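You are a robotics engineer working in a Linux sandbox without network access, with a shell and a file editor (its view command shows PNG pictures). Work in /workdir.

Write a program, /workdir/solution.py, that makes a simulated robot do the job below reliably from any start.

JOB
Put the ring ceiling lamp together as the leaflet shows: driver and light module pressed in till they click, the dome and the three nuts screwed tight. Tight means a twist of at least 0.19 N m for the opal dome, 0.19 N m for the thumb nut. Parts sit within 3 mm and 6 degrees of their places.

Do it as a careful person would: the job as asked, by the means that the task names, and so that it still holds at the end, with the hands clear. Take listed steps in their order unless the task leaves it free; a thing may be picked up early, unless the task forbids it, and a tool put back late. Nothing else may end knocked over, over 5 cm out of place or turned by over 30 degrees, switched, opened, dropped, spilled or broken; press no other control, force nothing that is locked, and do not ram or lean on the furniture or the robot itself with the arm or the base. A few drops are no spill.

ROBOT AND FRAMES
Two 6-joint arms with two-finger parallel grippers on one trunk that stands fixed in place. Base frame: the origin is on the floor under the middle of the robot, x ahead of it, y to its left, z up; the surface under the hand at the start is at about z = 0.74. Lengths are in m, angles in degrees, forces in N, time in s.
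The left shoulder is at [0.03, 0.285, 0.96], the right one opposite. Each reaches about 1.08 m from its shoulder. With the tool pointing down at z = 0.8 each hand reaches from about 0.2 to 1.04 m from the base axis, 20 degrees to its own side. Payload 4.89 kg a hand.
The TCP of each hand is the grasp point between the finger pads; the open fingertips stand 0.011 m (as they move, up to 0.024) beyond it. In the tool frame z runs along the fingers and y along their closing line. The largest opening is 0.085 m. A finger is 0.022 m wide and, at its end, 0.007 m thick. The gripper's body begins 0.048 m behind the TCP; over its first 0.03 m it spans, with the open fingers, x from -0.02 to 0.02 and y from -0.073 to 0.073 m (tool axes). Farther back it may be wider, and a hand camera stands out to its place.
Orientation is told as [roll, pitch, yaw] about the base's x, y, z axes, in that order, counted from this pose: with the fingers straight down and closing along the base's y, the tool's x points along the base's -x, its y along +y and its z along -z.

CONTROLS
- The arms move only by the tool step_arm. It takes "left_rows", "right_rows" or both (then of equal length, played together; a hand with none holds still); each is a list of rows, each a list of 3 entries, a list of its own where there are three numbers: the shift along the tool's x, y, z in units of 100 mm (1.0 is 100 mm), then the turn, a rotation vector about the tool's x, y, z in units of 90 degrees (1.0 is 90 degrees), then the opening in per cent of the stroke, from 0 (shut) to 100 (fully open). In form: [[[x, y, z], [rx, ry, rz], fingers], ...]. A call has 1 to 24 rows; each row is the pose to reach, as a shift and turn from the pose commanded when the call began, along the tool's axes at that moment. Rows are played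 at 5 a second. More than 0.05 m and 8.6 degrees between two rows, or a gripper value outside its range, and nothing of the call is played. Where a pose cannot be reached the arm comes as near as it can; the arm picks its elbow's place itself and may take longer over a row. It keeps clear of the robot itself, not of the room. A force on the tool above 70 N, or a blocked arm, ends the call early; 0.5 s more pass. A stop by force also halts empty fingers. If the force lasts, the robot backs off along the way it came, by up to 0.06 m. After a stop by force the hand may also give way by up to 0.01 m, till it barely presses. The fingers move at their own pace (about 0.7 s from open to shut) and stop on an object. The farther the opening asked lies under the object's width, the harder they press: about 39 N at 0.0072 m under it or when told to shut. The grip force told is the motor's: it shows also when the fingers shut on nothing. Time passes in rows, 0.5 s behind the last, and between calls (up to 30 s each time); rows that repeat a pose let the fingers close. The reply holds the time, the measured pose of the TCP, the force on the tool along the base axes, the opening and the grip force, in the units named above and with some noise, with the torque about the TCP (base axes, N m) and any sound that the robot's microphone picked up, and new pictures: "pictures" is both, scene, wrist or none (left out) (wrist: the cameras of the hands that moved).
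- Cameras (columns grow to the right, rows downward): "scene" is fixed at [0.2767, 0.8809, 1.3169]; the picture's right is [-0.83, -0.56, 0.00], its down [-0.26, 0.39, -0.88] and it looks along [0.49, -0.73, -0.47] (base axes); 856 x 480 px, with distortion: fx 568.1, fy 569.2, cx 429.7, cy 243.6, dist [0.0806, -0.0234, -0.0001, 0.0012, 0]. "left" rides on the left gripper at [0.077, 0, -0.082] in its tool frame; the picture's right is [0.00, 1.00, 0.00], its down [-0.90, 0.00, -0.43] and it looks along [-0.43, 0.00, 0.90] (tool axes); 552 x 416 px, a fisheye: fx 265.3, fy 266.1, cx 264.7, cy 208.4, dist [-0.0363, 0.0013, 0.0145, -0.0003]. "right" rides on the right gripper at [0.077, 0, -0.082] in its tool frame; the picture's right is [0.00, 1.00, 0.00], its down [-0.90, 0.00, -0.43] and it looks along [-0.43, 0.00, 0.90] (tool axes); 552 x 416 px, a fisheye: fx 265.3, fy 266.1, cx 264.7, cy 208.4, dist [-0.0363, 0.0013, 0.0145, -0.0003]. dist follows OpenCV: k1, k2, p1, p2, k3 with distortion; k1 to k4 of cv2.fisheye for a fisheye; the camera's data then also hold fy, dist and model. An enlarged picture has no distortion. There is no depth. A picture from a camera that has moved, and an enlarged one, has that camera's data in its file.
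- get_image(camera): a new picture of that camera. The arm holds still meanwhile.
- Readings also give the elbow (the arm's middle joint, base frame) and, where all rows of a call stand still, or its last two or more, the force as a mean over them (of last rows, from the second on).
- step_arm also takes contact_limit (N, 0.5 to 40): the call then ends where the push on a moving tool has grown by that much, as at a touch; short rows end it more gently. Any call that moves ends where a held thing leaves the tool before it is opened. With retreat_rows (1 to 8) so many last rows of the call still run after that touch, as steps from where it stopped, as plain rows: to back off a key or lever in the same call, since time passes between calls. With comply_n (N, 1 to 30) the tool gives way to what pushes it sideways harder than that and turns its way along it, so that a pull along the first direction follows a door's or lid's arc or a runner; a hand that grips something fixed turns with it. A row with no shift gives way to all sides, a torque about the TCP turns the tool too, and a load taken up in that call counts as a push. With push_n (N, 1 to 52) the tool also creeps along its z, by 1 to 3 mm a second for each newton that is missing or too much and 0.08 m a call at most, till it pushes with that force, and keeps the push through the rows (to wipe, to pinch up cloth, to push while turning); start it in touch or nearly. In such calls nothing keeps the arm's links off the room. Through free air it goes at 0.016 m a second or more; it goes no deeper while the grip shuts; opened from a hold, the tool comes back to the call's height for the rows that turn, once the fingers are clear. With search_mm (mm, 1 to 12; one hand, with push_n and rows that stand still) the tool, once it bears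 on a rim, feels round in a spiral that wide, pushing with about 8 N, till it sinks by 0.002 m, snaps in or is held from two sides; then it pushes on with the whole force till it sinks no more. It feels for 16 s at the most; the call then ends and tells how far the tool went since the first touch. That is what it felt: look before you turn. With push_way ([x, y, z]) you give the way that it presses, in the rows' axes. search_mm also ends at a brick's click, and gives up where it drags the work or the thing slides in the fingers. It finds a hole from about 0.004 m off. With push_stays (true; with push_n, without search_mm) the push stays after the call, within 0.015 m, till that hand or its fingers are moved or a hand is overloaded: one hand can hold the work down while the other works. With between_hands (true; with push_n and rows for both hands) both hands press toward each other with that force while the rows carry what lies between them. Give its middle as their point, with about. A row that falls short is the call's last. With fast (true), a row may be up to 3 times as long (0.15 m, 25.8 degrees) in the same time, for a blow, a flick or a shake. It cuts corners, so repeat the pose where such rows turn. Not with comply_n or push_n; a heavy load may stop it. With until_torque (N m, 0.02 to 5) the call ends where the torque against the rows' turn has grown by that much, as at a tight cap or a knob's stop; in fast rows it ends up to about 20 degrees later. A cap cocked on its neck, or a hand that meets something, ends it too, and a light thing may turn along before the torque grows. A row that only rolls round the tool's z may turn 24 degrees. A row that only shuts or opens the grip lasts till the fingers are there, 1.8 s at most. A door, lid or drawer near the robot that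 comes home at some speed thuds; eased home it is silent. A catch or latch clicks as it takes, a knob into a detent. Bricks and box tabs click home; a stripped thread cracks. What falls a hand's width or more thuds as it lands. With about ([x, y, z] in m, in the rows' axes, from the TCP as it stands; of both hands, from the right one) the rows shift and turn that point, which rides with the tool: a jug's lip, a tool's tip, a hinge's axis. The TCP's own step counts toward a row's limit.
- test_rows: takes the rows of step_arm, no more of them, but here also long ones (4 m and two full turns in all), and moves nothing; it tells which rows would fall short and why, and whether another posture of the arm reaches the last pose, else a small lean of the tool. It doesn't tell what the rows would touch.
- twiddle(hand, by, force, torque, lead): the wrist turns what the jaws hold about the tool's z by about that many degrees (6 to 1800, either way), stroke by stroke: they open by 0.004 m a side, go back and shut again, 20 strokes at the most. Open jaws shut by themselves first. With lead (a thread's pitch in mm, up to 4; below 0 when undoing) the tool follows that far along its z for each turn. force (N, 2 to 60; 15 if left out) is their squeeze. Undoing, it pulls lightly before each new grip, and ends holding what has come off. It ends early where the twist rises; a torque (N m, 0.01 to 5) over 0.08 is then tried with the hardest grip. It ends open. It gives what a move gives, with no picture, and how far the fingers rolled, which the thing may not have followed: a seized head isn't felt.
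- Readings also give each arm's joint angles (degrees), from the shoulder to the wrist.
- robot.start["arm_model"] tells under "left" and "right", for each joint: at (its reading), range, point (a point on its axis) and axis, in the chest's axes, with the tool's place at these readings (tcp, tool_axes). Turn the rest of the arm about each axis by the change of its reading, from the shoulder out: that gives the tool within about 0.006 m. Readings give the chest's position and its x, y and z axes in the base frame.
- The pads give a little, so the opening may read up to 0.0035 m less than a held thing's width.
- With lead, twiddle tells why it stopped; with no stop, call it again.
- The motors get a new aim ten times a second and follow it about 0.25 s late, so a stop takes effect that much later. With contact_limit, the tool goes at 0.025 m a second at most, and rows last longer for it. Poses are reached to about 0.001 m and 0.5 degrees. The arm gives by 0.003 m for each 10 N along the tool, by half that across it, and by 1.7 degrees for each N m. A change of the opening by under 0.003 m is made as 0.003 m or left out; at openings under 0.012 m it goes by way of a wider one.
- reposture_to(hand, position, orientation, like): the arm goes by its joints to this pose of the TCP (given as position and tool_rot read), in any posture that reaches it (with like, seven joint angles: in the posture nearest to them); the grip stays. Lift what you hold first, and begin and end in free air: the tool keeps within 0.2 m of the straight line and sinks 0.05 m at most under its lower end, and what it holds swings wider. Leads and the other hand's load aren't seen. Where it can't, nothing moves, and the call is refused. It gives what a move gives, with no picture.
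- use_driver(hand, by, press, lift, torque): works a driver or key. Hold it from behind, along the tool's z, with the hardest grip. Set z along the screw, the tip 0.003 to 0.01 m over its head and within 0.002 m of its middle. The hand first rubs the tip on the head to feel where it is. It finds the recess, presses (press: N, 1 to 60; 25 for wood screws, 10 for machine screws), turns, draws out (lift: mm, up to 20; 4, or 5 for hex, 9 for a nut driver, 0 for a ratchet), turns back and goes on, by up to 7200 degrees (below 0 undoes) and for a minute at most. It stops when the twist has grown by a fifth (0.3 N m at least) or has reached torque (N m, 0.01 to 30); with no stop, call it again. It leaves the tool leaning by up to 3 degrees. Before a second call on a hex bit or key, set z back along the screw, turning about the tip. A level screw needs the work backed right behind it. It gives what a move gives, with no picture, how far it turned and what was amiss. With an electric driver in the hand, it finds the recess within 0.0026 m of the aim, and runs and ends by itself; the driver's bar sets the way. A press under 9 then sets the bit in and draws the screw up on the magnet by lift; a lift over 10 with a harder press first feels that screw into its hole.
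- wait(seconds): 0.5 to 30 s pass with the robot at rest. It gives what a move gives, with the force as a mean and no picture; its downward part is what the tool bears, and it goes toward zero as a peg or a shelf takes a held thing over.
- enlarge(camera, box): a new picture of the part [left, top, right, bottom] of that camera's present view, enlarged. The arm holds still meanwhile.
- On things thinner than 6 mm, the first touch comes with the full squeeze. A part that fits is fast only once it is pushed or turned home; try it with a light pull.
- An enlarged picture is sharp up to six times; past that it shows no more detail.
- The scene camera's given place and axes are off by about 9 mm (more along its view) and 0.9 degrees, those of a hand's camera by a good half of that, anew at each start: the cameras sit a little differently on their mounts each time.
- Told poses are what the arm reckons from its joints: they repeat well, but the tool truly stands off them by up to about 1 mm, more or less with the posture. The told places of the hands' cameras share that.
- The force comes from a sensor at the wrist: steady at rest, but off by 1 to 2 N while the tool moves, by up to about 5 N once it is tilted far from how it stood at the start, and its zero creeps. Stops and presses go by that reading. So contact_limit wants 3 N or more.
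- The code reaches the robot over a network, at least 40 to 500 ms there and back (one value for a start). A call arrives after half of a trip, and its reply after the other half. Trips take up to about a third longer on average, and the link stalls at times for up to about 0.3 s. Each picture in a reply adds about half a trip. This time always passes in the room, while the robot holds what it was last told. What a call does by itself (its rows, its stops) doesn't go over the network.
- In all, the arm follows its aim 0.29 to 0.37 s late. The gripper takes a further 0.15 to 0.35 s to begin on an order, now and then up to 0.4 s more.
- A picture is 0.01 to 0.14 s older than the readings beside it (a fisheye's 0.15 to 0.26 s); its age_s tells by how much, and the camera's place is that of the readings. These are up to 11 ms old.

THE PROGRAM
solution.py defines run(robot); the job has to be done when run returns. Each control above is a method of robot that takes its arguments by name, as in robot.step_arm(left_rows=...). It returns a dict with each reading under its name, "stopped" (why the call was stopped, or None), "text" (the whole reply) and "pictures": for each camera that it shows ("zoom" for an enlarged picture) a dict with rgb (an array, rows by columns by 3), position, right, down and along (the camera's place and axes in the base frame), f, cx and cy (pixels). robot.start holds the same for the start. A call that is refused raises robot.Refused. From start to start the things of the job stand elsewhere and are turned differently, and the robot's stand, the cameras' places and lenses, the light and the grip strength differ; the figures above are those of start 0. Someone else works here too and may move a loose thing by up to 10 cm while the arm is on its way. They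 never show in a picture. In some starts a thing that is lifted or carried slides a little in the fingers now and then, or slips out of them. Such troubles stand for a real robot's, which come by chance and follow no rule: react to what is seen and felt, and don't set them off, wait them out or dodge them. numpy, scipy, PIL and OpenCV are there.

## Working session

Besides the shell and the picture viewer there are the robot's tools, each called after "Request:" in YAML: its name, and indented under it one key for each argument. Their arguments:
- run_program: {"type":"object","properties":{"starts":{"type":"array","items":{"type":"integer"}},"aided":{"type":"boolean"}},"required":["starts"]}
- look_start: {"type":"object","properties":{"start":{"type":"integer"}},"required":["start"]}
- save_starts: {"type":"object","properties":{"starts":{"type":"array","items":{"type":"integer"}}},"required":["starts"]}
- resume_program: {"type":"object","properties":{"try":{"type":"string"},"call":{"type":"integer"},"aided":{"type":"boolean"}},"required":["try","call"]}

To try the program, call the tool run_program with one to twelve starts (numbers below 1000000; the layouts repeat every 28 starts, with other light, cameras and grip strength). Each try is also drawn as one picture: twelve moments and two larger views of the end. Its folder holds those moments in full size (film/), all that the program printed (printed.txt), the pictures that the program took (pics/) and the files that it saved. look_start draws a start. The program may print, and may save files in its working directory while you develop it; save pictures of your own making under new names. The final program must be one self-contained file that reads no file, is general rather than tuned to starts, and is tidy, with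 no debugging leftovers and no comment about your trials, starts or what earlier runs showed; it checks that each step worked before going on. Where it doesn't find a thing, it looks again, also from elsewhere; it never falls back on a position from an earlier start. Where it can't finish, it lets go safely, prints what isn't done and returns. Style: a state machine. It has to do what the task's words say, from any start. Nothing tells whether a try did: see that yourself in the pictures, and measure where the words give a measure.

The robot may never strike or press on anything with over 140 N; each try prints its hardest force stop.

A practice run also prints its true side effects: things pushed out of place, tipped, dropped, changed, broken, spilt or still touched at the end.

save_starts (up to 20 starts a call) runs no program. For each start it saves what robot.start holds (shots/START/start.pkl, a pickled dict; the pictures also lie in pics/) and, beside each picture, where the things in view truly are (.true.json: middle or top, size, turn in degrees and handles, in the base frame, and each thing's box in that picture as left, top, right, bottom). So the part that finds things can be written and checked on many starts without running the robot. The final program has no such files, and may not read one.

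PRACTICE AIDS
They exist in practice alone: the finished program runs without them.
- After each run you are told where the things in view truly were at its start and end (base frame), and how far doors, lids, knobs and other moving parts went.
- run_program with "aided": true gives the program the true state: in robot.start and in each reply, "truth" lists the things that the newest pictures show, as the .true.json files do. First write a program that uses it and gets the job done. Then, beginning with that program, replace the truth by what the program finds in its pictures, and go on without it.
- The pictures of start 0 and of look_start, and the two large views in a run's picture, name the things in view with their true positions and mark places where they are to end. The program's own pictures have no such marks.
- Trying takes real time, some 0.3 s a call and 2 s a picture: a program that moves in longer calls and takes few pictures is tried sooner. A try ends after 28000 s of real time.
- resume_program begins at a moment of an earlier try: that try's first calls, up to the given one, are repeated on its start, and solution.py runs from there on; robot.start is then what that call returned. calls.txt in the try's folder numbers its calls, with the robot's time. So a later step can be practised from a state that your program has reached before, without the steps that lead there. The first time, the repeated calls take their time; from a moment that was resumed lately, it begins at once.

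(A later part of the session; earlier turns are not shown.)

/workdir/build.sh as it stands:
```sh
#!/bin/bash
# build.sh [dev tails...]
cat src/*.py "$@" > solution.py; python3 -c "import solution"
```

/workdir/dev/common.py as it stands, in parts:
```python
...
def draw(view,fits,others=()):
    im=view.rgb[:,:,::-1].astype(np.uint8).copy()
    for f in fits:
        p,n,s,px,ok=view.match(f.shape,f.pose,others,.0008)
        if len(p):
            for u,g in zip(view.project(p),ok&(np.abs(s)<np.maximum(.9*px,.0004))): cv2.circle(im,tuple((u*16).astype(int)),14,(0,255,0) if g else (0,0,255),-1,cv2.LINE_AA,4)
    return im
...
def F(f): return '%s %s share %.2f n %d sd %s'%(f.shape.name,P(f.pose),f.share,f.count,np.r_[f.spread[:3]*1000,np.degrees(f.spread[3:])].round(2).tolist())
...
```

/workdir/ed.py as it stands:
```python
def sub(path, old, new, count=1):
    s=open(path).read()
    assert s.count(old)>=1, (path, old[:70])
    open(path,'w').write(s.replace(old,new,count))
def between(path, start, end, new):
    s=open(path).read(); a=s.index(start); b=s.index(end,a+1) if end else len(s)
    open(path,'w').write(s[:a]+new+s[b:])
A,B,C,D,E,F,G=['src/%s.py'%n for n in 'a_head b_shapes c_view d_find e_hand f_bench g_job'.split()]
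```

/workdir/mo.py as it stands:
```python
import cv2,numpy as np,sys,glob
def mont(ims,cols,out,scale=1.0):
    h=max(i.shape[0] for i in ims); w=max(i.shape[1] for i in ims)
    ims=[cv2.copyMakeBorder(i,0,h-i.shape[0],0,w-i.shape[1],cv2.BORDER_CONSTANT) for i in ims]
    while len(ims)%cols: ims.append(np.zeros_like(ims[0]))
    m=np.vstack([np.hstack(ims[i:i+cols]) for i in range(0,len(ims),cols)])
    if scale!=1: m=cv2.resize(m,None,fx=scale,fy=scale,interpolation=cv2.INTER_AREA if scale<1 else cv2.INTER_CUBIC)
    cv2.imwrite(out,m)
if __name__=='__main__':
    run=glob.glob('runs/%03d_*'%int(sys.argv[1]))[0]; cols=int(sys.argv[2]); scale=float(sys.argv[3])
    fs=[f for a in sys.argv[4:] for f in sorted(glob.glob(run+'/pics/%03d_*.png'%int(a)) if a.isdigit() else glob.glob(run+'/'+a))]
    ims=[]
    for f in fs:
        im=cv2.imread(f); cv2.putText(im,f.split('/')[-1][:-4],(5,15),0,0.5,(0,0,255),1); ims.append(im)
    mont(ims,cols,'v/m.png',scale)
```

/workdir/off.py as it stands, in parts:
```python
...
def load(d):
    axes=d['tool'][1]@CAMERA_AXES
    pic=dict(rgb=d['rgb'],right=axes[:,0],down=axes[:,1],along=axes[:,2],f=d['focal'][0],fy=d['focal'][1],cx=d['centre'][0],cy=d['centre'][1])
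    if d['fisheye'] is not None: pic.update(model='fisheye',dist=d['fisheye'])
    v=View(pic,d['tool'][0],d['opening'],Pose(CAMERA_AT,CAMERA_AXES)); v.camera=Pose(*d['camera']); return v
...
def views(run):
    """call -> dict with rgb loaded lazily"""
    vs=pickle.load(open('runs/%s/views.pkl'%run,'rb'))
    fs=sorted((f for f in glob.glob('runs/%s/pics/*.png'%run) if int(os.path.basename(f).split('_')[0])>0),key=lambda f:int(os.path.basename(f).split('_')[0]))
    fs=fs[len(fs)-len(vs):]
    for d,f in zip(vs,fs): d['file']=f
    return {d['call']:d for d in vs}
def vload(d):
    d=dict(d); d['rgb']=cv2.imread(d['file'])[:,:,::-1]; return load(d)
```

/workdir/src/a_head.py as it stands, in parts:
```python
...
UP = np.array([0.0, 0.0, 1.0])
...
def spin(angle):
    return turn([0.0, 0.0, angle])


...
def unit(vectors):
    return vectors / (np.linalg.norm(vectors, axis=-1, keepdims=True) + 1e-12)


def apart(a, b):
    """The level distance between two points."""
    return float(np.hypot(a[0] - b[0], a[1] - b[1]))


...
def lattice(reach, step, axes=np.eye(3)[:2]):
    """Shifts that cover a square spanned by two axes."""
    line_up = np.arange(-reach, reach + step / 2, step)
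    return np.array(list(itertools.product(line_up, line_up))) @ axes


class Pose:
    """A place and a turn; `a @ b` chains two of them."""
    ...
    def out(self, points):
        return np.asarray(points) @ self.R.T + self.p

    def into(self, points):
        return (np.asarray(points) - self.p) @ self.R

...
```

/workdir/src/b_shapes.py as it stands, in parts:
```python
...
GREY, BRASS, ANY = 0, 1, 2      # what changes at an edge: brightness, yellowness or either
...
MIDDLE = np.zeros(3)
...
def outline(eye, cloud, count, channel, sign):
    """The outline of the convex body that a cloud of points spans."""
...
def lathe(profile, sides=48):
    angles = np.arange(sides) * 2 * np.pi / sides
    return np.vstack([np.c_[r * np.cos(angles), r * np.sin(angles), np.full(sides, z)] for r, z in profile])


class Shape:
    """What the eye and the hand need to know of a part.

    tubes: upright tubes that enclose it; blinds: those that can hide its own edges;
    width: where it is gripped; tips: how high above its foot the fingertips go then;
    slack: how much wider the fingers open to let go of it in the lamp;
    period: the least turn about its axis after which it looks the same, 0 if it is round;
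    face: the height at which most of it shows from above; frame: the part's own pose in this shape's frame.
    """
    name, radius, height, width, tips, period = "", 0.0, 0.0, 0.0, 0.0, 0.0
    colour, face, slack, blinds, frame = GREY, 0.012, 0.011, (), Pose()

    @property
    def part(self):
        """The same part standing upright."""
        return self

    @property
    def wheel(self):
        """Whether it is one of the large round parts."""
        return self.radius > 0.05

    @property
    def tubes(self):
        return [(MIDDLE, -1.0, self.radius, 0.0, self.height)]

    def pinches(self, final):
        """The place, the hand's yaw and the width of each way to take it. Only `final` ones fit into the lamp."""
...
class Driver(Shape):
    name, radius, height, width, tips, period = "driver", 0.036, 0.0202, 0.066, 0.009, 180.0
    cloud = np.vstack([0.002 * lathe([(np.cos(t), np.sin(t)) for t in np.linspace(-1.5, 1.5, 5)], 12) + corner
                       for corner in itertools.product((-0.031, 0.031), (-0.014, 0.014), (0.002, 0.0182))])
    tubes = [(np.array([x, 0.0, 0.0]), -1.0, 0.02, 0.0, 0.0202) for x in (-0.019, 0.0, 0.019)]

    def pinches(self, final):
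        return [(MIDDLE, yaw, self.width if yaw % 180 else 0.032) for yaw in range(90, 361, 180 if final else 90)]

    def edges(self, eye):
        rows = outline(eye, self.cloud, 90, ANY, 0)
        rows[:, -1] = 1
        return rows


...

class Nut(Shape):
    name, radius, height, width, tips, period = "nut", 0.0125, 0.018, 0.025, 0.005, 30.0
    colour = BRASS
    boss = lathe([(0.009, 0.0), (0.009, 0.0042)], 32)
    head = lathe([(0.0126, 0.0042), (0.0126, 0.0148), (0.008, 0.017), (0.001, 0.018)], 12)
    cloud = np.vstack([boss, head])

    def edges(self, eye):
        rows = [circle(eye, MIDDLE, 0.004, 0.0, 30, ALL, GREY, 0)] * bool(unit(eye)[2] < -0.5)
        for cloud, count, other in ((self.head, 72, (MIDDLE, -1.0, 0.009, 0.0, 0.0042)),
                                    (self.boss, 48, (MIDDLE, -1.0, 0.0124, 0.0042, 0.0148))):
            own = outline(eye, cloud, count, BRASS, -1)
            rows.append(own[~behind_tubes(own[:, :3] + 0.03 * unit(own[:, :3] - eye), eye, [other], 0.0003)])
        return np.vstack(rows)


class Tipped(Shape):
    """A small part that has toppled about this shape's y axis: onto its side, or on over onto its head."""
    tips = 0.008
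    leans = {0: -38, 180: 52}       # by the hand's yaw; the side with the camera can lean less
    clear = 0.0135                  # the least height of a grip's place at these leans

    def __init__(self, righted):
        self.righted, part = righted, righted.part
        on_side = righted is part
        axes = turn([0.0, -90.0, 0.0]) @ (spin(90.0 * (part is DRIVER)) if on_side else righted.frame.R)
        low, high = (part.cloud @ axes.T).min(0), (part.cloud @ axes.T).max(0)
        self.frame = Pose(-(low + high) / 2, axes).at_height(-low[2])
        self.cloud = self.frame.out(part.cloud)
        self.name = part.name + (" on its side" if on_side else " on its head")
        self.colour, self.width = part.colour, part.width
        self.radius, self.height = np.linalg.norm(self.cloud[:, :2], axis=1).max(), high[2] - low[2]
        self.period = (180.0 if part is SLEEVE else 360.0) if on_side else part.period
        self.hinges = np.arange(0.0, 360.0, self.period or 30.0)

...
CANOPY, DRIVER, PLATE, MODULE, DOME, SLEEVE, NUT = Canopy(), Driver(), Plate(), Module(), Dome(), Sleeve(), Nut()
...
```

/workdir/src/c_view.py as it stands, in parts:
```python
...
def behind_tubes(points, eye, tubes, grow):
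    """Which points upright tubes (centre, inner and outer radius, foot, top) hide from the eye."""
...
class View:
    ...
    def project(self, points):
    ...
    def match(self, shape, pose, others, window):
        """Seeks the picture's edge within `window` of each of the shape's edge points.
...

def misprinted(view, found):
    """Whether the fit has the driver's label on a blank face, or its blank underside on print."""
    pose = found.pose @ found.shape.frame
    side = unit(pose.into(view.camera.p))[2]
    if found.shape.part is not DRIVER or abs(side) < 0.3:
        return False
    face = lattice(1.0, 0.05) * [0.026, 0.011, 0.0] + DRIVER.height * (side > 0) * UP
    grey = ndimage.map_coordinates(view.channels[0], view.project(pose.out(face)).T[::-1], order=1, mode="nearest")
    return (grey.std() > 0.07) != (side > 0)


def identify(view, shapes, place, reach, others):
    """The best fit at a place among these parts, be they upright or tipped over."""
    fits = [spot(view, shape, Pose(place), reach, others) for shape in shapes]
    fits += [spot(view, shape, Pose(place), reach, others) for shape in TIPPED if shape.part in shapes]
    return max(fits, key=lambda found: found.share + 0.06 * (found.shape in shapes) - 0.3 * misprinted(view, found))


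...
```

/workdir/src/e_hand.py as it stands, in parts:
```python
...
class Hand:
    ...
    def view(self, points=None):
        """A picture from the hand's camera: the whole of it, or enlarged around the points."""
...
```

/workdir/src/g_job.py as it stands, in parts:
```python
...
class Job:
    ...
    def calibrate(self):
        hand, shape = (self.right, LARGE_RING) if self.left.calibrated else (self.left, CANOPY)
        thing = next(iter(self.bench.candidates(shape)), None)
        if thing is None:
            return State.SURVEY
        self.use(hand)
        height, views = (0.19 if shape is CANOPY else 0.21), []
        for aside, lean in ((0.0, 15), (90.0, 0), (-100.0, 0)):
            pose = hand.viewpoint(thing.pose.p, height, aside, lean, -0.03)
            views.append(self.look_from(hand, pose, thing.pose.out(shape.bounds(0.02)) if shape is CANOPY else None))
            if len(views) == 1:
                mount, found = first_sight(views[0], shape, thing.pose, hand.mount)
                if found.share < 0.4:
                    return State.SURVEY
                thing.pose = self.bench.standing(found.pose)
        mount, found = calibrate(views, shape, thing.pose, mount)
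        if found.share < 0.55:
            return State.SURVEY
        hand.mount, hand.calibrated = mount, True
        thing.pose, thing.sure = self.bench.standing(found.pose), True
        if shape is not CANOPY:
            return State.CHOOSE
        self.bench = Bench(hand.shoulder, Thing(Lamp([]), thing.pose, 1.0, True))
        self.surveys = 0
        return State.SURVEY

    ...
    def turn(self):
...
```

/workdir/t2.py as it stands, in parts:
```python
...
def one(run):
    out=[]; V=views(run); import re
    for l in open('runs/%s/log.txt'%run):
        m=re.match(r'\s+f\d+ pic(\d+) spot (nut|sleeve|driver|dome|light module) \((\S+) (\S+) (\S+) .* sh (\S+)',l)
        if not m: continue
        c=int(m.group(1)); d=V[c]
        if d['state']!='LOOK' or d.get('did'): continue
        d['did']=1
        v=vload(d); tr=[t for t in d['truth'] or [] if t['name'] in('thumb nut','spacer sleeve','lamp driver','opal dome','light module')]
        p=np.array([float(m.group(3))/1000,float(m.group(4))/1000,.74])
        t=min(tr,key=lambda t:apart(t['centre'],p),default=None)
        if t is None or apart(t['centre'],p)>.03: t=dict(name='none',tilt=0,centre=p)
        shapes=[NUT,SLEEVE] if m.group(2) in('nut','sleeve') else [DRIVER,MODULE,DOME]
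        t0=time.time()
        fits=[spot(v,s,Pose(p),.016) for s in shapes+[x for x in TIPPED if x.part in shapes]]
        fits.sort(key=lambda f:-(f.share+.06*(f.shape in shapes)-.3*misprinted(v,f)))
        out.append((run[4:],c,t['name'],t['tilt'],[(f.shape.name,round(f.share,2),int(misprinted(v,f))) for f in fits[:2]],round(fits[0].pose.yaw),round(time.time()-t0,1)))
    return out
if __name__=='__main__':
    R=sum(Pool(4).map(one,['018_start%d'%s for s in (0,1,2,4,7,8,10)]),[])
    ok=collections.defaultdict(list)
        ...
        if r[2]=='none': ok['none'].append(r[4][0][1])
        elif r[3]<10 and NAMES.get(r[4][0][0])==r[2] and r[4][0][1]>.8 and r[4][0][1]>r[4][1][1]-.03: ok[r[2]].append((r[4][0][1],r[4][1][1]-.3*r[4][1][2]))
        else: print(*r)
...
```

View /workdir/v/m.png

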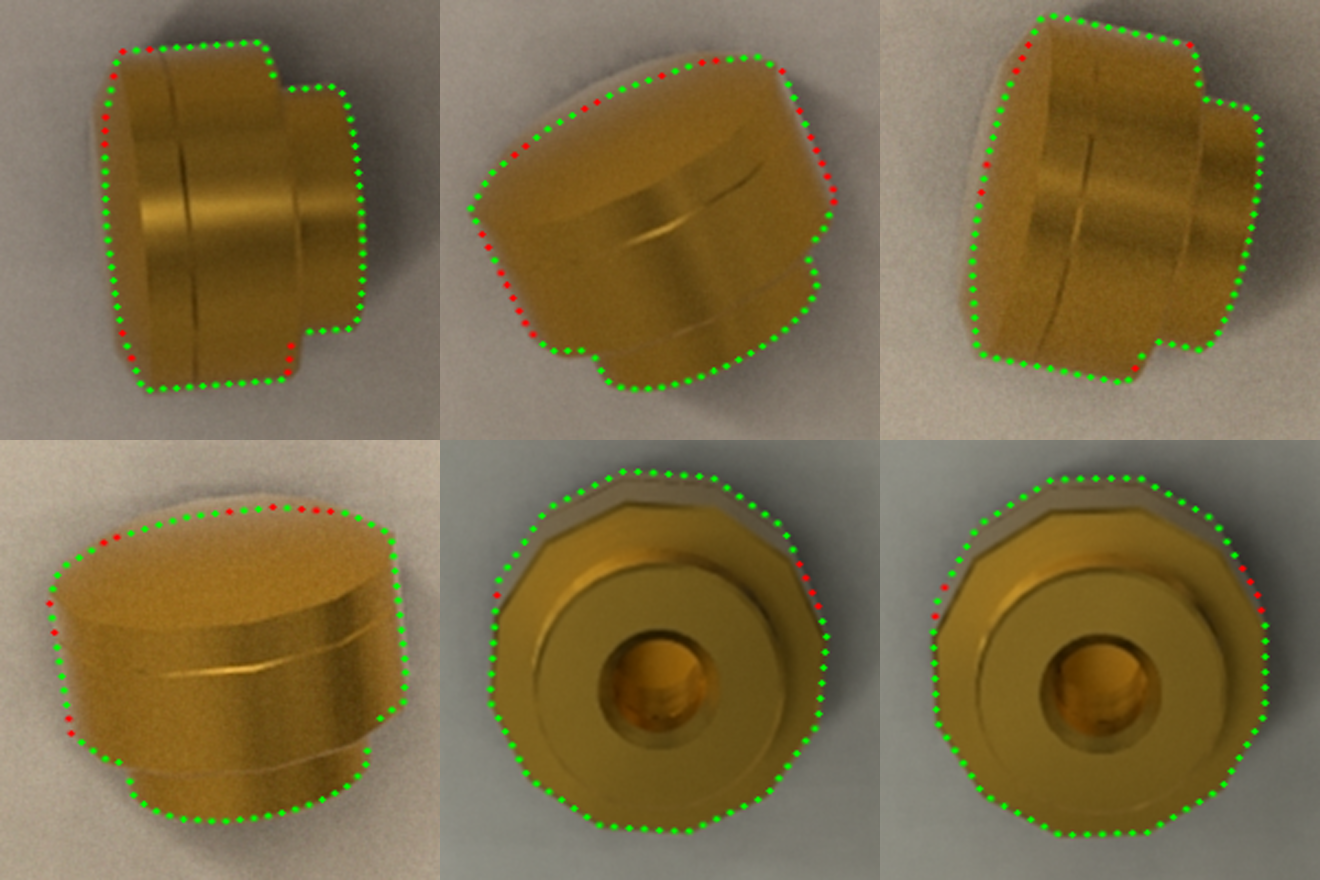

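```bash
cd /workdir; cat > /tmp/e.py <<'E'
from ed import *
between(B,'class Nut(Shape):','class Tipped(Shape):','''class Nut(Shape):
    name, radius, height, width, tips, period = "nut", 0.0125, 0.018, 0.025, 0.005, 30.0
    colour, topple, marks = BRASS, 84.0, (0.005, 0.005, -1)
    boss = lathe([(0.0085, 0.0), (0.0088, 0.0003), (0.0088, 0.0053)], 32)
    head = lathe([(0.0125, 0.0053), (0.0125, 0.016), (0.008, 0.0174), (0.001, 0.0178)], 12)
    cloud = np.vstack([boss, head])

    def edges(self, eye):
        rows = []
        for cloud, count, other in ((self.head, 72, (MIDDLE, -1.0, 0.0088, 0.0, 0.0053)),
                                    (self.boss, 48, (MIDDLE, -1.0, 0.0123, 0.0053, 0.016))):
            own = outline(eye, cloud, count, BRASS, -1)
            rows.append(own[~behind_tubes(own[:, :3] + 0.03 * unit(own[:, :3] - eye), eye, [other], 0.0003)])
        return np.vstack(rows)


''')
sub(B,'''    face: the height at which most of it shows from above; frame: the part's own pose in this shape's frame.
''','''    face: the height at which most of it shows from above; topple: how far its axis leans when it lies on its side;
    marks: half the size of a patch that bears a label or a hole on the top (1) or the underside (-1) alone;
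    frame: the part's own pose in this shape's frame.
''')
sub(B,'''    colour, face, slack, blinds, frame = GREY, 0.012, 0.011, (), Pose()
''','''    colour, face, slack, topple, marks, blinds, frame = GREY, 0.012, 0.011, 90.0, None, (), Pose()
''')
sub(B,'''"driver", 0.036, 0.0202, 0.066, 0.009, 180.0
''','''"driver", 0.036, 0.0202, 0.066, 0.009, 180.0
    marks = (0.026, 0.011, 1)
''')
sub(B,'''        axes = turn([0.0, -90.0, 0.0]) @ (spin(90.0 * (part is DRIVER)) if on_side else righted.frame.R)
''','''        axes = turn([0.0, -part.topple if on_side else -180.0, 0.0]) @ spin(90.0 * (part is DRIVER))
''')
between(C,'def misprinted(view, found):','def identify(','''def mismarked(view, found):
    """Whether the fit has the part's label or hole on a blank patch, or its blank face on a marked one."""
    part, pose = found.shape.part, found.pose @ found.shape.frame
    side = unit(pose.into(view.camera.p))[2]
    if part.marks is None or abs(side) < 0.3:
        return False
    patch = lattice(1.0, 0.05) * part.marks + part.height * (side > 0) * UP
    grey = ndimage.map_coordinates(view.channels[0], view.project(pose.out(patch)).T[::-1], order=1, mode="nearest")
    fine, coarse = (ndimage.gaussian_filter(grey.reshape(41, 41), blur) for blur in (1.0, 4.0))
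    return (np.std(fine - coarse) > 0.025) != (side * part.marks[2] > 0)


''')
sub(C,'0.3 * misprinted(view, found)','0.3 * mismarked(view, found)')
E
python3 /tmp/e.py; ./build.sh dev/common.py
sed -i 's/misprinted/mismarked/g' t2.py
cat >> off.py <<'E'
def rough(view,found):
    part, pose = found.shape.part, found.pose @ found.shape.frame
    side = unit(pose.into(view.camera.p))[2]
    if part.marks is None or abs(side) < 0.3: return np.nan
    patch = lattice(1.0, 0.05) * part.marks + part.height * (side > 0) * UP
    grey = ndimage.map_coordinates(view.channels[0], view.project(pose.out(patch)).T[::-1], order=1, mode="nearest")
    fine, coarse = (ndimage.gaussian_filter(grey.reshape(41, 41), blur) for blur in (1.0, 4.0))
    return round(float(np.std(fine-coarse)),3)
E
python3 - <<'E'
import re
s=open('/workdir/t2.py').read()
s=s.replace("int(mismarked(v,f)))","int(mismarked(v,f)),rough(v,f))").replace("r[4][1][1]-.3*r[4][1][2]))","r[4][1][1]-.3*r[4][1][2],r[4][0][3]))").replace("Pool(4)","Pool(2)").replace("(0,1,2,4,7,8,10)","(0,1,2,4,5,6,7,8,10,11)")
open('/workdir/t2.py','w').write(s)
E
time python3 t2.py
```

```text
start1 508 thumb nut 0 [('nut on its head', np.float64(0.93), 0, 0.028), ('nut', np.float64(0.94), 1, 0.028)] 3 1.0
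start1 534 thumb nut 0 [('nut on its head', np.float64(0.85), 0, 0.028), ('nut', np.float64(0.9), 1, 0.027)] 2 1.0
start1 672 thumb nut 180 [('nut on its head', np.float64(0.93), 0, 0.092), ('nut', np.float64(0.92), 1, 0.09)] 24 1.0
start1 728 thumb nut 180 [('nut on its head', np.float64(0.94), 0, 0.102), ('nut', np.float64(0.96), 1, 0.1)] 11 1.0
start1 781 thumb nut 180 [('nut on its head', np.float64(0.93), 0, 0.097), ('nut', np.float64(0.94), 1, 0.095)] 7 1.0
start1 832 thumb nut 180 [('nut on its head', np.float64(0.96), 0, 0.096), ('nut', np.float64(0.94), 1, 0.094)] 8 1.0
start1 885 thumb nut 180 [('nut on its head', np.float64(0.94), 0, 0.099), ('nut', np.float64(0.92), 1, 0.097)] 9 1.0
start2 668 thumb nut 0 [('nut on its head', np.float64(0.86), 0, 0.027), ('nut', np.float64(0.86), 1, 0.027)] 4 1.0
start2 763 thumb nut 0 [('nut on its head', np.float64(0.89), 0, 0.025), ('nut', np.float64(0.97), 1, 0.026)] 17 1.0
start2 908 thumb nut 84 [('nut on its side', np.float64(0.95), 0, nan), ('sleeve', np.float64(0.52), 0, nan)] 50 1.0
start2 912 thumb nut 84 [('nut on its side', np.float64(0.74), 0, 0.007), ('sleeve', np.float64(0.45), 0, nan)] 51 1.0
start2 947 thumb nut 84 [('nut on its side', np.float64(0.94), 0, nan), ('sleeve', np.float64(0.46), 0, nan)] 50 1.1
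start2 951 thumb nut 84 [('nut on its side', np.float64(0.75), 0, 0.007), ('sleeve', np.float64(0.46), 0, nan)] 50 1.0
start2 988 thumb nut 84 [('nut on its side', np.float64(0.95), 0, nan), ('sleeve', np.float64(0.44), 0, nan)] 50 1.1
start2 992 thumb nut 84 [('nut on its side', np.float64(0.78), 0, 0.007), ('sleeve', np.float64(0.41), 0, nan)] 50 1.0
start2 1026 thumb nut 84 [('nut on its side', np.float64(0.94), 0, nan), ('sleeve', np.float64(0.55), 0, nan)] 50 1.0
start2 1030 thumb nut 84 [('nut on its side', np.float64(0.82), 0, 0.007), ('sleeve', np.float64(0.44), 0, nan)] 50 1.0
start4 553 thumb nut 0 [('nut on its head', np.float64(0.88), 0, 0.028), ('nut', np.float64(1.0), 1, 0.027)] 1 1.0
start4 646 thumb nut 0 [('nut on its head', np.float64(0.76), 0, 0.026), ('nut', np.float64(0.97), 1, 0.027)] 2 1.1
start4 671 thumb nut 0 [('nut on its head', np.float64(0.88), 0, 0.027), ('nut', np.float64(0.97), 1, 0.027)] 3 1.0
start4 765 thumb nut 0 [('nut', np.float64(0.64), 0, 0.008), ('sleeve on its side', np.float64(0.48), 0, nan)] 12 1.0
start6 527 thumb nut 0 [('nut on its head', np.float64(0.99), 0, 0.025), ('nut', np.float64(1.0), 1, 0.027)] 0 1.0
start6 552 thumb nut 0 [('nut on its head', np.float64(0.99), 0, 0.026), ('nut', np.float64(0.93), 1, 0.027)] 1 0.9
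start7 671 thumb nut 0 [('nut on its head', np.float64(0.68), 0, 0.026), ('nut', np.float64(0.86), 1, 0.028)] -2 0.9
start7 800 thumb nut 0 [('nut on its head', np.float64(0.67), 0, 0.027), ('nut', np.float64(0.9), 1, 0.026)] 1 1.0
start8 411 thumb nut 0 [('nut on its head', np.float64(0.76), 0, 0.025), ('nut', np.float64(0.92), 1, 0.026)] 2 1.0
start10 620 thumb nut 0 [('nut on its head', np.float64(0.88), 0, 0.026), ('nut', np.float64(1.0), 1, 0.026)] 20 1.1
start10 719 thumb nut 84 [('nut on its side', np.float64(0.95), 0, nan), ('sleeve', np.float64(0.5), 0, nan)] 45 1.0
start10 723 thumb nut 84 [('nut on its side', np.float64(0.79), 0, 0.008), ('nut on its head', np.float64(0.57), 0, 0.041)] 45 1.0
start10 730 thumb nut 84 [('nut on its side', np.float64(0.79), 0, 0.009), ('nut on its head', np.float64(0.57), 0, 0.041)] 45 1.1
start10 764 thumb nut 84 [('nut on its side', np.float64(0.96), 0, nan), ('sleeve', np.float64(0.59), 0, nan)] 45 1.0
start10 768 thumb nut 84 [('nut on its side', np.float64(0.76), 0, 0.009), ('nut on its head', np.float64(0.58), 0, 0.039)] 46 1.0
start10 775 thumb nut 84 [('nut on its side', np.float64(0.76), 0, 0.009), ('nut on its head', np.float64(0.6), 0, 0.04)] 45 1.0
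start10 782 thumb nut 84 [('nut on its side', np.float64(0.79), 0, 0.008), ('nut on its head', np.float64(0.54), 0, 0.041)] 45 1.1
start10 789 thumb nut 84 [('nut on its side', np.float64(0.8), 0, 0.009), ('nut on its head', np.float64(0.51), 0, 0.041)] 45 1.0
start10 796 thumb nut 84 [('nut on its side', np.float64(0.76), 0, 0.009), ('nut on its head', np.float64(0.61), 0, 0.04)] 45 1.0
start10 803 thumb nut 84 [('nut on its side', np.float64(0.76), 0, 0.009), ('nut on its head', np.float64(0.54), 0, 0.039)] 45 1.0
start10 810 thumb nut 84 [('nut on its side', np.float64(0.75), 0, 0.009), ('nut on its head', np.float64(0.57), 0, 0.04)] 45 1.0
start10 844 thumb nut 84 [('nut on its side', np.float64(0.95), 0, nan), ('sleeve', np.float64(0.57), 0, nan)] 45 1.0
start10 848 thumb nut 84 [('nut on its side', np.float64(0.76), 0, 0.009), ('nut on its head', np.float64(0.56), 0, 0.04)] 45 1.0
start10 883 thumb nut 84 [('nut on its side', np.float64(0.96), 0, nan), ('sleeve', np.float64(0.5), 0, nan)] 46 1.0
start10 887 thumb nut 84 [('nut on its side', np.float64(0.78), 0, 0.008), ('nut on its head', np.float64(0.62), 0, 0.041)] 45 1.0
start10 894 thumb nut 84 [('nut on its side', np.float64(0.74), 0, 0.009), ('nut on its head', np.float64(0.61), 0, 0.041)] 45 1.0
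start10 928 thumb nut 84 [('nut on its side', np.float64(0.91), 0, nan), ('sleeve', np.float64(0.56), 0, nan)] 45 1.0
start10 932 thumb nut 84 [('nut on its side', np.float64(0.8), 0, 0.01), ('nut on its head', np.float64(0.6), 0, 0.04)] 45 1.0
start10 939 thumb nut 84 [('nut on its side', np.float64(0.82), 0, 0.009), ('nut on its head', np.float64(0.51), 0, 0.041)] 45 1.0
start10 946 thumb nut 84 [('nut on its side', np.float64(0.82), 0, 0.01), ('nut on its head', np.float64(0.54), 0, 0.04)] 45 1.0
start10 953 thumb nut 84 [('nut on its side', np.float64(0.8), 0, 0.009), ('nut on its head', np.float64(0.56), 0, 0.041)] 45 1.0
lamp driver 13 [0.83  0.65  0.112] [1.    0.72  0.145]
light module 12 [0.88 0.78  nan] [ 1.  1. nan]
opal dome 25 [0.96 0.28  nan] [1.   0.61  nan]
none 8 0.5 0.65
spacer sleeve 37 [0.95 0.32  nan] [1.   0.47  nan]
thumb nut 38 [0.82  0.42  0.005] [1.    0.97  0.027]
time 2.8
real	2m48.686s
user	4m37.266s
sys	0m0.410s
```

```bash
cd /workdir; sed -i 's/np.std(fine - coarse) > 0.025/np.std(fine - coarse) > 0.055/' src/c_view.py; ./build.sh dev/common.py; cat > t5.py <<'E'
from off import *
import re
ims=[]
for s in (0,1,2,4,5,6,7,8,9,10,11):
    run='018_start%d'%s; V=views(run)
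    for l in open('runs/%s/log.txt'%run):
        m=re.match(r'\s+f\d+ pic(\d+) spot (nut|sleeve|driver|dome|light module) \((\S+) (\S+) (\S+) .* sh (\S+)',l)
        if not m: continue
        c=int(m.group(1)); d=V[c]
        if d['state']!='LOOK' or d.get('did'): continue
        d['did']=1
        tr=[t for t in d['truth'] or [] if t['name'] in('thumb nut','spacer sleeve','lamp driver','opal dome','light module')]
        p=np.array([float(m.group(3))/1000,float(m.group(4))/1000,.74])
        t=min(tr,key=lambda t:apart(t['centre'],p),default=None)
        if t is None or apart(t['centre'],p)>.03:
            v=vload(d); shapes=[NUT,SLEEVE] if m.group(2) in('nut','sleeve') else [DRIVER,MODULE,DOME]
            f=identify(v,shapes,p,.016,()); print(run,c,F(f)[:110])
            ims.append(cv2.resize(draw(v,[f]),(300,300)))
mont(ims[:12],4,'v/m.png')
E
python3 t5.py
```

```text
018_start0 229 dome on its side ([1127.88, 13.37, 739.99] | lean [-0.0, -0.0] yaw -22.59) share 0.59 n 63 sd [0.34, 0.16, 0.2
018_start0 233 light module on its side ([1134.61, 141.61, 740.09] | lean [0.0, 0.0] yaw -166.78) share 0.65 n 60 sd [0.33, 0
018_start0 241 dome on its head ([1134.9, 13.51, 740.02] | lean [0.0, 0.0] yaw -0.26) share 0.58 n 89 sd [0.28, 0.1, 0.23, 0.
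018_start0 245 dome on its side ([1129.63, 145.13, 739.97] | lean [-0.0, -0.0] yaw -27.87) share 0.50 n 60 sd [0.26, 0.14, 0.
018_start1 75 light module on its side ([976.03, 281.87, 740.06] | lean [0.0, 0.01] yaw 171.81) share 0.57 n 60 sd [0.15, 0.
018_start1 79 light module on its side ([979.34, 286.72, 740.02] | lean [-0.0, 0.0] yaw -95.67) share 0.53 n 60 sd [0.16, 0.
018_start6 75 light module on its side ([968.69, 306.03, 740.07] | lean [0.0, 0.01] yaw 170.78) share 0.57 n 60 sd [0.15, 0.
018_start6 82 driver on its side ([978.39, 305.67, 740.04] | lean [-0.0, 0.0] yaw -179.75) share 0.51 n 90 sd [0.11, 0.15, 0
018_start9 152 light module on its side ([1046.09, -46.53, 739.98] | lean [0.0, -0.0] yaw 120.04) share 0.72 n 60 sd [0.3, 0.
018_start9 156 driver ([1047.03, 134.24, 739.98] | lean [-0.0, -0.0] yaw 170.83) share 0.41 n 90 sd [0.24, 0.09, 0.29, 0.09, 
018_start9 160 driver on its head ([1204.97, 21.51, 739.95] | lean [-0.0, 0.01] yaw 82.37) share 0.53 n 90 sd [0.43, 0.16, 0.
018_start9 167 driver on its side ([1190.52, -256.51, 739.95] | lean [0.01, -0.01] yaw 52.04) share 0.43 n 90 sd [0.62, 0.38,
018_start9 171 dome on its side ([1088.47, 56.47, 739.93] | lean [0.0, -0.0] yaw 162.71) share 0.46 n 90 sd [0.28, 0.15, 0.22
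018_start9 175 driver on its side ([1245.76, -80.8, 740.07] | lean [-0.01, 0.0] yaw -0.32) share 0.51 n 90 sd [0.54, 0.29, 0.
018_start9 186 driver on its head ([1246.38, -355.87, 740.05] | lean [0.0, 0.0] yaw -0.75) share 0.43 n 90 sd [0.4, 0.21, 0.2
018_start9 196 dome ([1128.96, -231.09, 739.86] | lean [-0.0, 0.01] yaw 0.09) share 0.61 n 90 sd [0.42, 0.24, 0.19, 0.09, 0.0
018_start9 200 driver ([1248.08, -273.02, 739.87] | lean [-0.0, 0.0] yaw 89.36) share 0.44 n 90 sd [0.76, 0.44, 0.25, 0.09, 0
018_start9 207 driver on its side ([1193.79, 113.41, 739.98] | lean [-0.01, -0.0] yaw -104.54) share 0.36 n 90 sd [0.61, 0.2,
018_start9 211 dome on its side ([1023.2, 68.43, 740.01] | lean [-0.0, -0.0] yaw 88.30) share 0.59 n 90 sd [0.26, 0.11, 0.27,
018_start9 228 driver ([1159.92, -247.76, 740.14] | lean [-0.01, -0.01] yaw 126.86) share 0.50 n 90 sd [0.53, 0.35, 0.26, 0.0
018_start9 242 light module on its head ([1058.27, -197.99, 739.95] | lean [-0.01, 0.0] yaw 0.91) share 0.75 n 60 sd [0.35, 0
018_start9 257 dome ([1072.77, -214.04, 740.07] | lean [-0.01, -0.0] yaw 1.23) share 0.56 n 90 sd [0.33, 0.23, 0.21, 0.09, 0.
018_start9 271 dome ([1077.46, -199.28, 740.1] | lean [-0.0, -0.0] yaw 0.59) share 0.60 n 90 sd [0.33, 0.2, 0.22, 0.09, 0.09,
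018_start9 278 light module on its head ([1158.2, -243.18, 739.83] | lean [0.01, 0.01] yaw -0.01) share 0.62 n 60 sd [0.57, 0
018_start9 285 driver on its head ([1250.16, -272.37, 739.79] | lean [-0.0, 0.01] yaw -0.48) share 0.47 n 90 sd [0.73, 0.44, 
018_start9 289 dome on its side ([1089.12, 58.09, 739.97] | lean [-0.0, -0.0] yaw 164.38) share 0.48 n 90 sd [0.27, 0.14, 0.2
```

View /workdir/v/m.png

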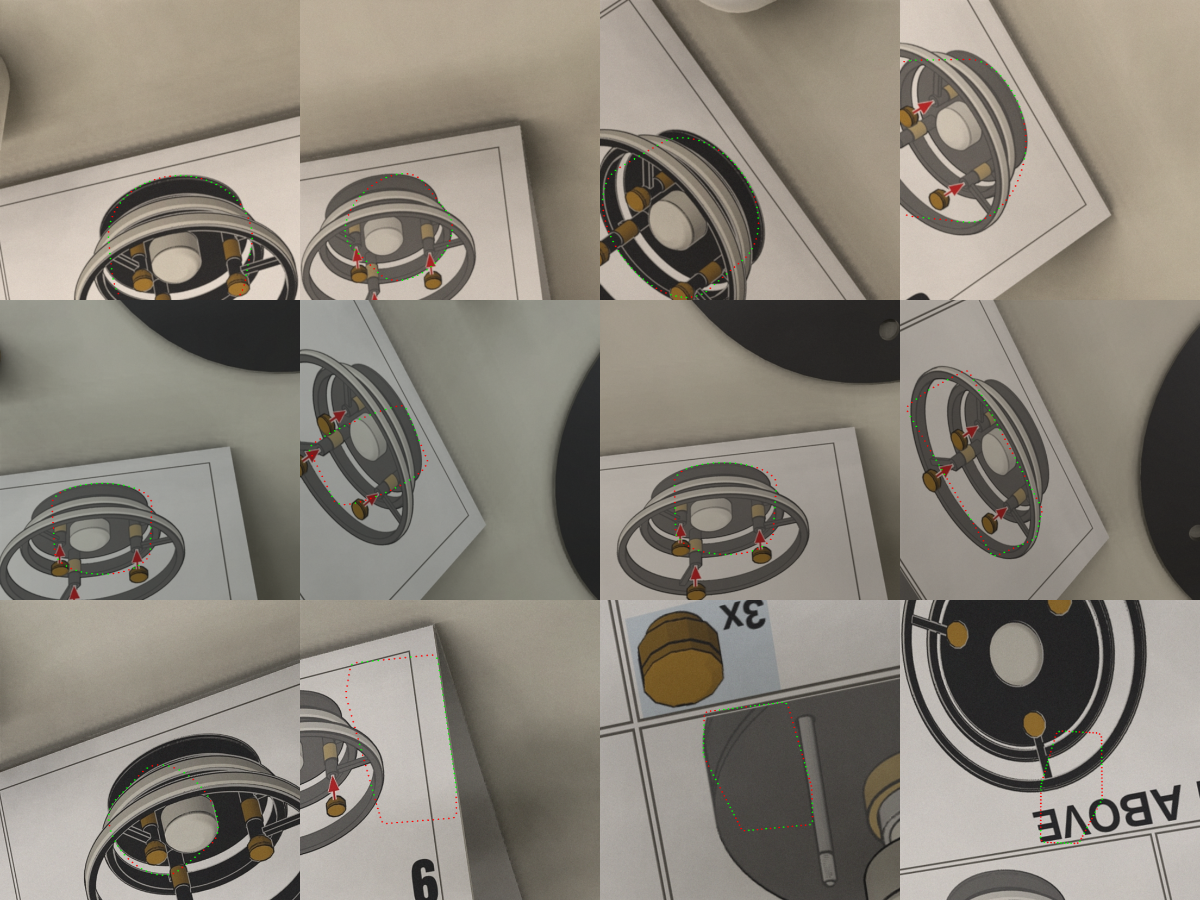

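```bash
cd /workdir; cat > /tmp/e.py <<'E'
from ed import *
sub(B,'''    frame: the part's own pose in this shape's frame.
''','''    proof: the share of its edges that has to be found to be sure of it;
    frame: the part's own pose in this shape's frame.
''')
sub(B,'''    @property
    def tubes(self):
        return [(MIDDLE, -1.0, self.radius, 0.0, self.height)]
''','''    @property
    def proof(self):
        return 0.55 if self.wheel else 0.7 if self.colour == BRASS else 0.8

    @property
    def tubes(self):
        return [(MIDDLE, -1.0, self.radius, 0.0, self.height)]
''')
sub(G,'''        if found.share < 0.55:
            thing.sure = False
            thing.failed_looks += 1''','''        if found.share < found.shape.proof - 0.025 * self.surveys:
            thing.sure = False
            thing.failed_looks += 1''')
E
python3 /tmp/e.py; ./build.sh dev/trace.py; rm -f log.txt; grep -n "RECOVER" -A8 runs/018_start2/log.txt | cut -c1-170 | head -30;  grep -n "RECOVER" -A8 runs/018_start1/log.txt | cut -c1-170 | head -14; grep -n "RECOVER" -A8 runs/018_start10/log.txt | cut -c1-170 | head -24
```

```text
439:c867 t1430 cpu33 RECOVER nut w0.0
440-c870 t1438 cpu33 INSPECT nut w36.0
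441-     f160 pic873 spot lamp (841.7 142.0 740.2 l0.0,0.0 y-70.1) sh 0.77 n 646
442-     lamp (842.0 141.7 740.2 l0.0,0.0 y-69.9)
443-c873 t1442 cpu34 CHOOSE nut w85.1
444-c873 t1442 cpu34 SURVEY nut w85.1
445-     things dome(1134,238 q-0.8) dome(1103,91 q-0.8) nut(638,-138 q0.3)
446-c902 t1494 cpu36 CHOOSE nut w85.1
447-c902 t1494 cpu36 LOOK nut w85.1 [nut (637.5 -137.9 740.2 l0.0,0.0 y0.0)]
288:c544 t821 cpu23 RECOVER nut w0.0
289-c547 t828 cpu23 INSPECT nut w36.0
290-     f112 pic550 spot lamp (691.9 139.0 740.2 l0.0,0.0 y-89.8) sh 0.79 n 657
291-     lamp (691.9 139.0 740.3 l0.0,0.0 y-89.8)
292-c550 t832 cpu23 CHOOSE nut w85.2
293-c550 t832 cpu23 LOOK nut w85.2 [nut (764.3 -69.5 740.3 l0.0,0.0 y0.0)]
294-     f113 pic554 spot nut (764.6 -67.4 740.3 l-0.0,-0.0 y8.4) sh 0.93 n 72
295-c554 t836 cpu23 PICK nut w85.2
296-     grasp ('left', '(764.6 -67.4 769.1 l0.0,-0.0 y-21.6)', 0.025, True, 'roll 5 stretch 0.749')
244:c488 t748 cpu21 RECOVER nut w0.0
245-c491 t752 cpu21 INSPECT nut w35.9
246-     f104 pic494 spot lamp (700.7 172.7 740.3 l-0.0,0.0 y95.3) sh 0.76 n 610
247-     lamp (700.5 173.3 740.4 l0.0,0.0 y95.0)
248-     f105 pic494 spot nut (634.0 166.6 843.4 l0.1,-0.1 y109.6) sh 0.21 n 72
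249-c494 t757 cpu21 CHOOSE nut w85.1
250-c494 t757 cpu21 LOOK nut w85.1 [nut (916.7 110.1 740.4 l0.0,0.0 y0.0)]
251-     f106 pic498 spot nut (916.8 109.2 740.2 l-0.0,-0.0 y16.1) sh 0.97 n 72
252-c498 t760 cpu22 PICK nut w85.1
```

```bash
cd /workdir; echo "018_start2 902" > resume.txt; python3 - <<'E'
import pickle
for r in ('018_start2','018_start1','018_start10'):
    print(r,[k for k in pickle.load(open('/workdir/runs/%s/cp.pkl'%r,'rb')) if k>600][:14])
E
grep -n "LOOK nut" runs/018_start1/log.txt | cut -c1-120 | head -8
```

```text
018_start2 [628, 643, 661, 664, 680, 693, 756, 759, 775, 788, 850, 853, 867, 870]
018_start1 [634, 637, 665, 684, 698, 711, 719, 724, 737, 751, 764, 773, 777, 790]
018_start10 [612, 616, 632, 644, 712, 715, 719, 726, 730, 758, 764, 771, 778, 785]
227:c411 t610 cpu20 LOOK nut w85.2 [nut (880.0 240.0 740.3 l-0.0,-0.0 y10.3)]
272:c504 t767 cpu21 LOOK nut w85.2 [nut (596.2 -6.3 740.3 l0.0,0.0 y0.0)]
282:c529 t801 cpu22 LOOK nut w40.8 [nut (580.0 -40.0 740.3 l0.0,-0.0 y4.2)]
293:c550 t832 cpu23 LOOK nut w85.2 [nut (764.3 -69.5 740.3 l0.0,0.0 y0.0)]
341:c665 t1032 cpu27 LOOK nut w85.2 [nut (528.9 -69.9 740.3 l0.0,0.0 y0.0)]
369:c724 t1114 cpu29 LOOK nut w85.2 [nut (480.0 80.0 740.3 l-0.0,0.0 y-163.2)]
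397:c777 t1187 cpu32 LOOK nut w85.2 [nut (480.0 80.0 740.3 l0.0,0.0 y-177.1)]
425:c828 t1257 cpu34 LOOK nut w84.8 [nut (480.0 80.0 740.3 l0.0,-0.0 y175.5)]
```

Request:
resume_program:
  try: "018_start2"
  call: 902
  aided: true

```text
start 2: the program ran to its end; ended at 1710 s after 123 calls; force stops 0; side effects: none; picture: runs/023_start2/film.png
truly, at the start (base frame, m): lamp canopy middle [0.87, 0.104, 0.796], turned -89.0 degrees; cover plate middle [0.878, 0.306, 0.748], turned -94.0 degrees; small light ring middle [0.738, 0.551, 0.754], turned -17.0 degrees; large light ring middle [0.911, -0.251, 0.754], turned -94.0 degrees; spacer sleeve middle [0.751, 0.194, 0.753], turned 173.0 degrees; spacer sleeve middle [0.706, 0.312, 0.753], turned 22.0 degrees; spacer sleeve middle [0.645, 0.099, 0.753], turned 19.0 degrees; lamp driver middle [0.726, -0.071, 0.75], turned -172.0 degrees; light module middle [0.716, 0.032, 0.752], turned -158.0 degrees; opal dome middle [0.997, -0.038, 0.76], turned -156.0 degrees; thumb nut middle [0.826, -0.019, 0.749], turned -113.0 degrees; thumb nut middle [0.652, -0.121, 0.749], turned 24.0 degrees; thumb nut middle [0.743, 0.108, 0.749], turned 138.0 degrees
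truly, at the end (base frame, m): lamp canopy middle [0.842, 0.141, 0.796], turned -70.0 degrees; cover plate middle [0.843, 0.14, 0.776], turned -70.0 degrees; small light ring middle [0.842, 0.142, 0.786], turned -70.0 degrees; large light ring middle [0.841, 0.141, 0.834], turned 170.0 degrees; spacer sleeve middle [0.904, 0.164, 0.807], turned -137.0 degrees; spacer sleeve middle [0.831, 0.076, 0.807], turned -77.0 degrees; spacer sleeve middle [0.792, 0.183, 0.807], turned -7.0 degrees; opal dome middle [0.842, 0.141, 0.793], turned -4.0 degrees; thumb nut middle [0.904, 0.164, 0.851], turned 66.0 degrees; thumb nut middle [0.83, 0.076, 0.851], turned -152.0 degrees; thumb nut middle [0.792, 0.184, 0.851], turned -69.0 degrees
done 12 t1710 cpu4 look2 pick2 set_do1 lower1
```

```bash
cd /workdir; head -60 runs/023_start2/log.txt | cut -c1-200; ls runs/023_start2 | head -30; echo "018_start1 665" > resume.txt
```

```text
c902 t0 cpu0 LOOK nut w85.1 [nut (637.5 -137.9 740.2 l0.0,0.0 y0.0)]
     f001 pic908 identify nut on its side (638.0 -137.2 740.2 l-0.0,0.0 y50.0) sh 0.96 n 81 next 
c908 t1504 cpu1 PICK nut w85.1
     grasp ('left', '(627.6 -149.6 769.4 l29.1,-24.4 y50.0)', 0.025, True, 'roll 98 stretch 0.722')
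     f002 pic912 spot nut on its side (637.5 -138.7 739.9 l-0.0,-0.0 y52.7) sh 0.88 n 65
     f003 pic918 spot_held nut on its side (638.5 -137.9 784.6 l-1.0,-0.6 y53.0) sh 0.85 n 53 held (4.3 -0.2 34.4 l1.1,38.2 y-3.5)
c918 t1521 cpu1 SET_DOWN nut w24.8
     f004 pic922 spot_held nut (639.9 -140.3 760.3 l0.6,0.3 y85.0) sh 0.79 n 52 held (-9.8 0.6 30.4 l-3.8,-46.0 y-3.8)
     c925 l con4 p[641.4, -125.0, 768.8] F[-0.7, 1.1, 1.0] T[-0.12, -0.02, 0.08] w24.8 g26 row 8: CONTACT 
c927 t1536 cpu1 CHOOSE nut w40.9
c927 t1536 cpu1 LOOK nut w40.9 [nut (640.0 -140.0 740.2 l0.0,-0.0 y84.0)]
     f005 pic932 identify nut (640.7 -140.9 740.3 l0.0,0.0 y-0.1) sh 0.93 n 72 next nut on its head 0.79, nut on its side 0.57
c932 t1544 cpu2 PICK nut w85.1
     grasp ('left', '(640.7 -140.9 769.2 l0.0,-0.0 y-30.1)', 0.025, True, 'roll 5 stretch 0.699')
     f006 pic935 spot nut (640.8 -140.8 740.3 l0.0,0.0 y-0.1) sh 0.97 n 72
     f007 pic944 spot_held nut (640.6 -141.3 784.9 l0.0,0.0 y-0.1) sh 0.98 n 43 held (0.1 0.0 28.9 l-0.1,0.1 y-30.1)
c944 t1560 cpu3 ALIGN nut w24.8
     f008 pic948 spot_held nut (829.5 77.0 882.8 l-0.2,0.1 y170.4) sh 1.00 n 42 held (0.4 -0.1 28.5 l-0.0,-0.0 y-30.3)
     f009 pic949 spot lamp (842.4 142.4 740.1 l-0.0,0.0 y-70.3) sh 0.62 n 454
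     lamp (842.4 142.5 740.2 l0.0,0.0 y-70.3)
c949 t1569 cpu3 LOWER nut w24.8
     f010 pic953 spot_held nut (831.1 75.7 860.1 l-0.3,-0.1 y170.3) sh 1.00 n 41 held (0.4 -0.1 28.5 l-0.0,0.3 y-30.2)
     c956 l con6 p[830.4, 76.9, 877.4] F[-0.7, 0.7, 1.3] T[-0.07, -0.08, 0.01] w24.8 g26 row 3: CONTACT 
c956 t1578 cpu3 TURN nut w24.8
     c957 l pus4,unt0.15 p[830.6, 76.7, 877.1] F[-3.3, 2.1, 2.9] T[-0.18, 0.12, 0.02] w24.8 g26  
c957 t1582 cpu3 REGRIP nut turned 120 w24.8
c962 t1590 cpu3 TURN nut turned 120 w24.8
     c963 l pus4,unt0.15 p[830.6, 76.7, 875.8] F[1.3, 1.9, 3.2] T[-0.01, -0.02, 0.03] w24.8 g26  
c963 t1593 cpu3 REGRIP nut turned 420 w24.8
c970 t1604 cpu3 TURN nut turned 420 w24.8
     c971 l pus4,unt0.15 p[831.6, 77.0, 875.8] F[0.2, 5.2, 3.5] T[-0.11, -0.02, 0.0] w24.8 g26  
c971 t1608 cpu3 REGRIP nut turned 720 w24.8
c976 t1617 cpu3 TURN nut turned 720 w24.8
     c977 l pus4,unt0.15 p[830.6, 76.7, 875.2] F[-0.4, 1.1, 4.2] T[-0.12, -0.04, 0.0] w24.8 g26  
c977 t1621 cpu3 REGRIP nut turned 1020 w24.8
c982 t1630 cpu3 TURN nut turned 1020 w24.8
     c983 l pus4,unt0.15 p[830.6, 76.9, 873.0] F[-0.1, 0.5, 3.8] T[-0.09, -0.01, -0.01] w24.8 g26  
c983 t1634 cpu3 REGRIP nut turned 1320 w24.8
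c990 t1645 cpu3 TURN nut turned 1320 w24.5
     c991 l pus4,unt0.15 p[831.3, 77.1, 871.7] F[1.6, 1.7, 3.0] T[0.03, 0.02, 0.05] w24.5 g25  
c991 t1649 cpu4 REGRIP nut turned 1620 w24.5
c997 t1659 cpu4 TURN nut turned 1620 w24.8
     c998 l pus4,unt0.15 p[831.2, 76.9, 871.5] F[0.7, 0.1, 3.7] T[-0.11, 0.07, 0.0] w24.8 g25  
c998 t1663 cpu4 REGRIP nut turned 1920 w24.8
c1006 t1675 cpu4 TURN nut turned 1920 w24.8
     c1007 l pus4,unt0.15 p[830.4, 77.3, 871.1] F[0.4, 0.4, 1.7] T[-0.06, -0.02, -0.14] w24.5 g25 row 13: TORQUE 
c1007 t1679 cpu4 REGRIP nut turned 2169 w24.5
c1015 t1690 cpu4 TIGHTEN nut turned 2169 w24.8
     c1016 l pus5,unt0.2 p[830.5, 76.9, 871.6] F[0.2, 0.3, 1.6] T[-0.06, 0.04, -0.15] w24.8 g25 row 4: TORQUE 
     c1017 l pus5 p[830.4, 76.6, 870.0] F[-0.5, -0.1, 4.9] T[-0.02, 0.12, 0.24] w24.8 g26  
c1017 t1694 cpu4 RELEASE nut turned 2226 w24.8
c1020 t1699 cpu4 INSPECT nut turned 2226 w36.0
     f011 pic1023 spot lamp (841.7 141.6 740.2 l0.0,0.0 y-69.9) sh 0.81 n 668
     lamp (841.7 141.6 740.2 l0.0,0.0 y-69.9)
     f012 pic1023 spot nut (830.9 75.7 840.1 l0.1,0.1 y-62.0) sh 0.82 n 72
c1023 t1704 cpu4 CHOOSE  w84.7
c1023 t1704 cpu4 FINISH  w84.7
calls.txt
cp.pkl
f001.jpg
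f002.jpg
f003.jpg
f004.jpg
f005.jpg
f006.jpg
f007.jpg
f008.jpg
f009.jpg
f010.jpg
f011.jpg
f012.jpg
film
film.png
log.txt
pics
printed.txt
solution.py
start.pkl
views.pkl
```

Request:
resume_program:
  try: "018_start1"
  call: 665
  aided: true

```text
start 1: the program ran to its end; ended at 1276 s after 143 calls; force stops 0; side effects: none; picture: runs/024_start1/film.png
truly, at the start (base frame, m): lamp canopy middle [0.693, 0.139, 0.796], turned -91.0 degrees; cover plate middle [0.843, 0.368, 0.748], turned -88.0 degrees; small light ring middle [0.703, 0.579, 0.754], turned 90.0 degrees; large light ring middle [0.695, -0.274, 0.754], turned -158.0 degrees; spacer sleeve middle [0.906, 0.244, 0.753], turned 91.0 degrees; spacer sleeve middle [0.657, 0.292, 0.753], turned -136.0 degrees; spacer sleeve middle [0.604, 0.278, 0.753], turned 23.0 degrees; lamp driver middle [0.547, 0.068, 0.75], turned 69.0 degrees; light module middle [0.729, 0.006, 0.752], turned 86.0 degrees; opal dome middle [0.875, 0.068, 0.76], turned -80.0 degrees; thumb nut middle [0.598, -0.004, 0.749], turned -26.0 degrees; thumb nut middle [0.854, 0.138, 0.749], turned 100.0 degrees; thumb nut middle [0.764, -0.067, 0.749], turned 158.0 degrees
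truly, at the end (base frame, m): lamp canopy middle [0.692, 0.14, 0.796], turned -90.0 degrees; cover plate middle [0.692, 0.139, 0.776], turned -90.0 degrees; small light ring middle [0.692, 0.14, 0.786], turned 30.0 degrees; large light ring middle [0.693, 0.14, 0.834], turned -90.0 degrees; spacer sleeve middle [0.758, 0.139, 0.807], turned 68.0 degrees; spacer sleeve middle [0.659, 0.082, 0.807], turned -9.0 degrees; spacer sleeve middle [0.659, 0.196, 0.807], turned -7.0 degrees; opal dome middle [0.692, 0.139, 0.793], turned -100.0 degrees; thumb nut middle [0.659, 0.083, 0.851], turned -129.0 degrees; thumb nut middle [0.758, 0.139, 0.851], turned -117.0 degrees; thumb nut middle [0.66, 0.197, 0.851], turned -59.0 degrees
done 12 t1276 cpu6 look3 pick3 set_do2 lower1
```

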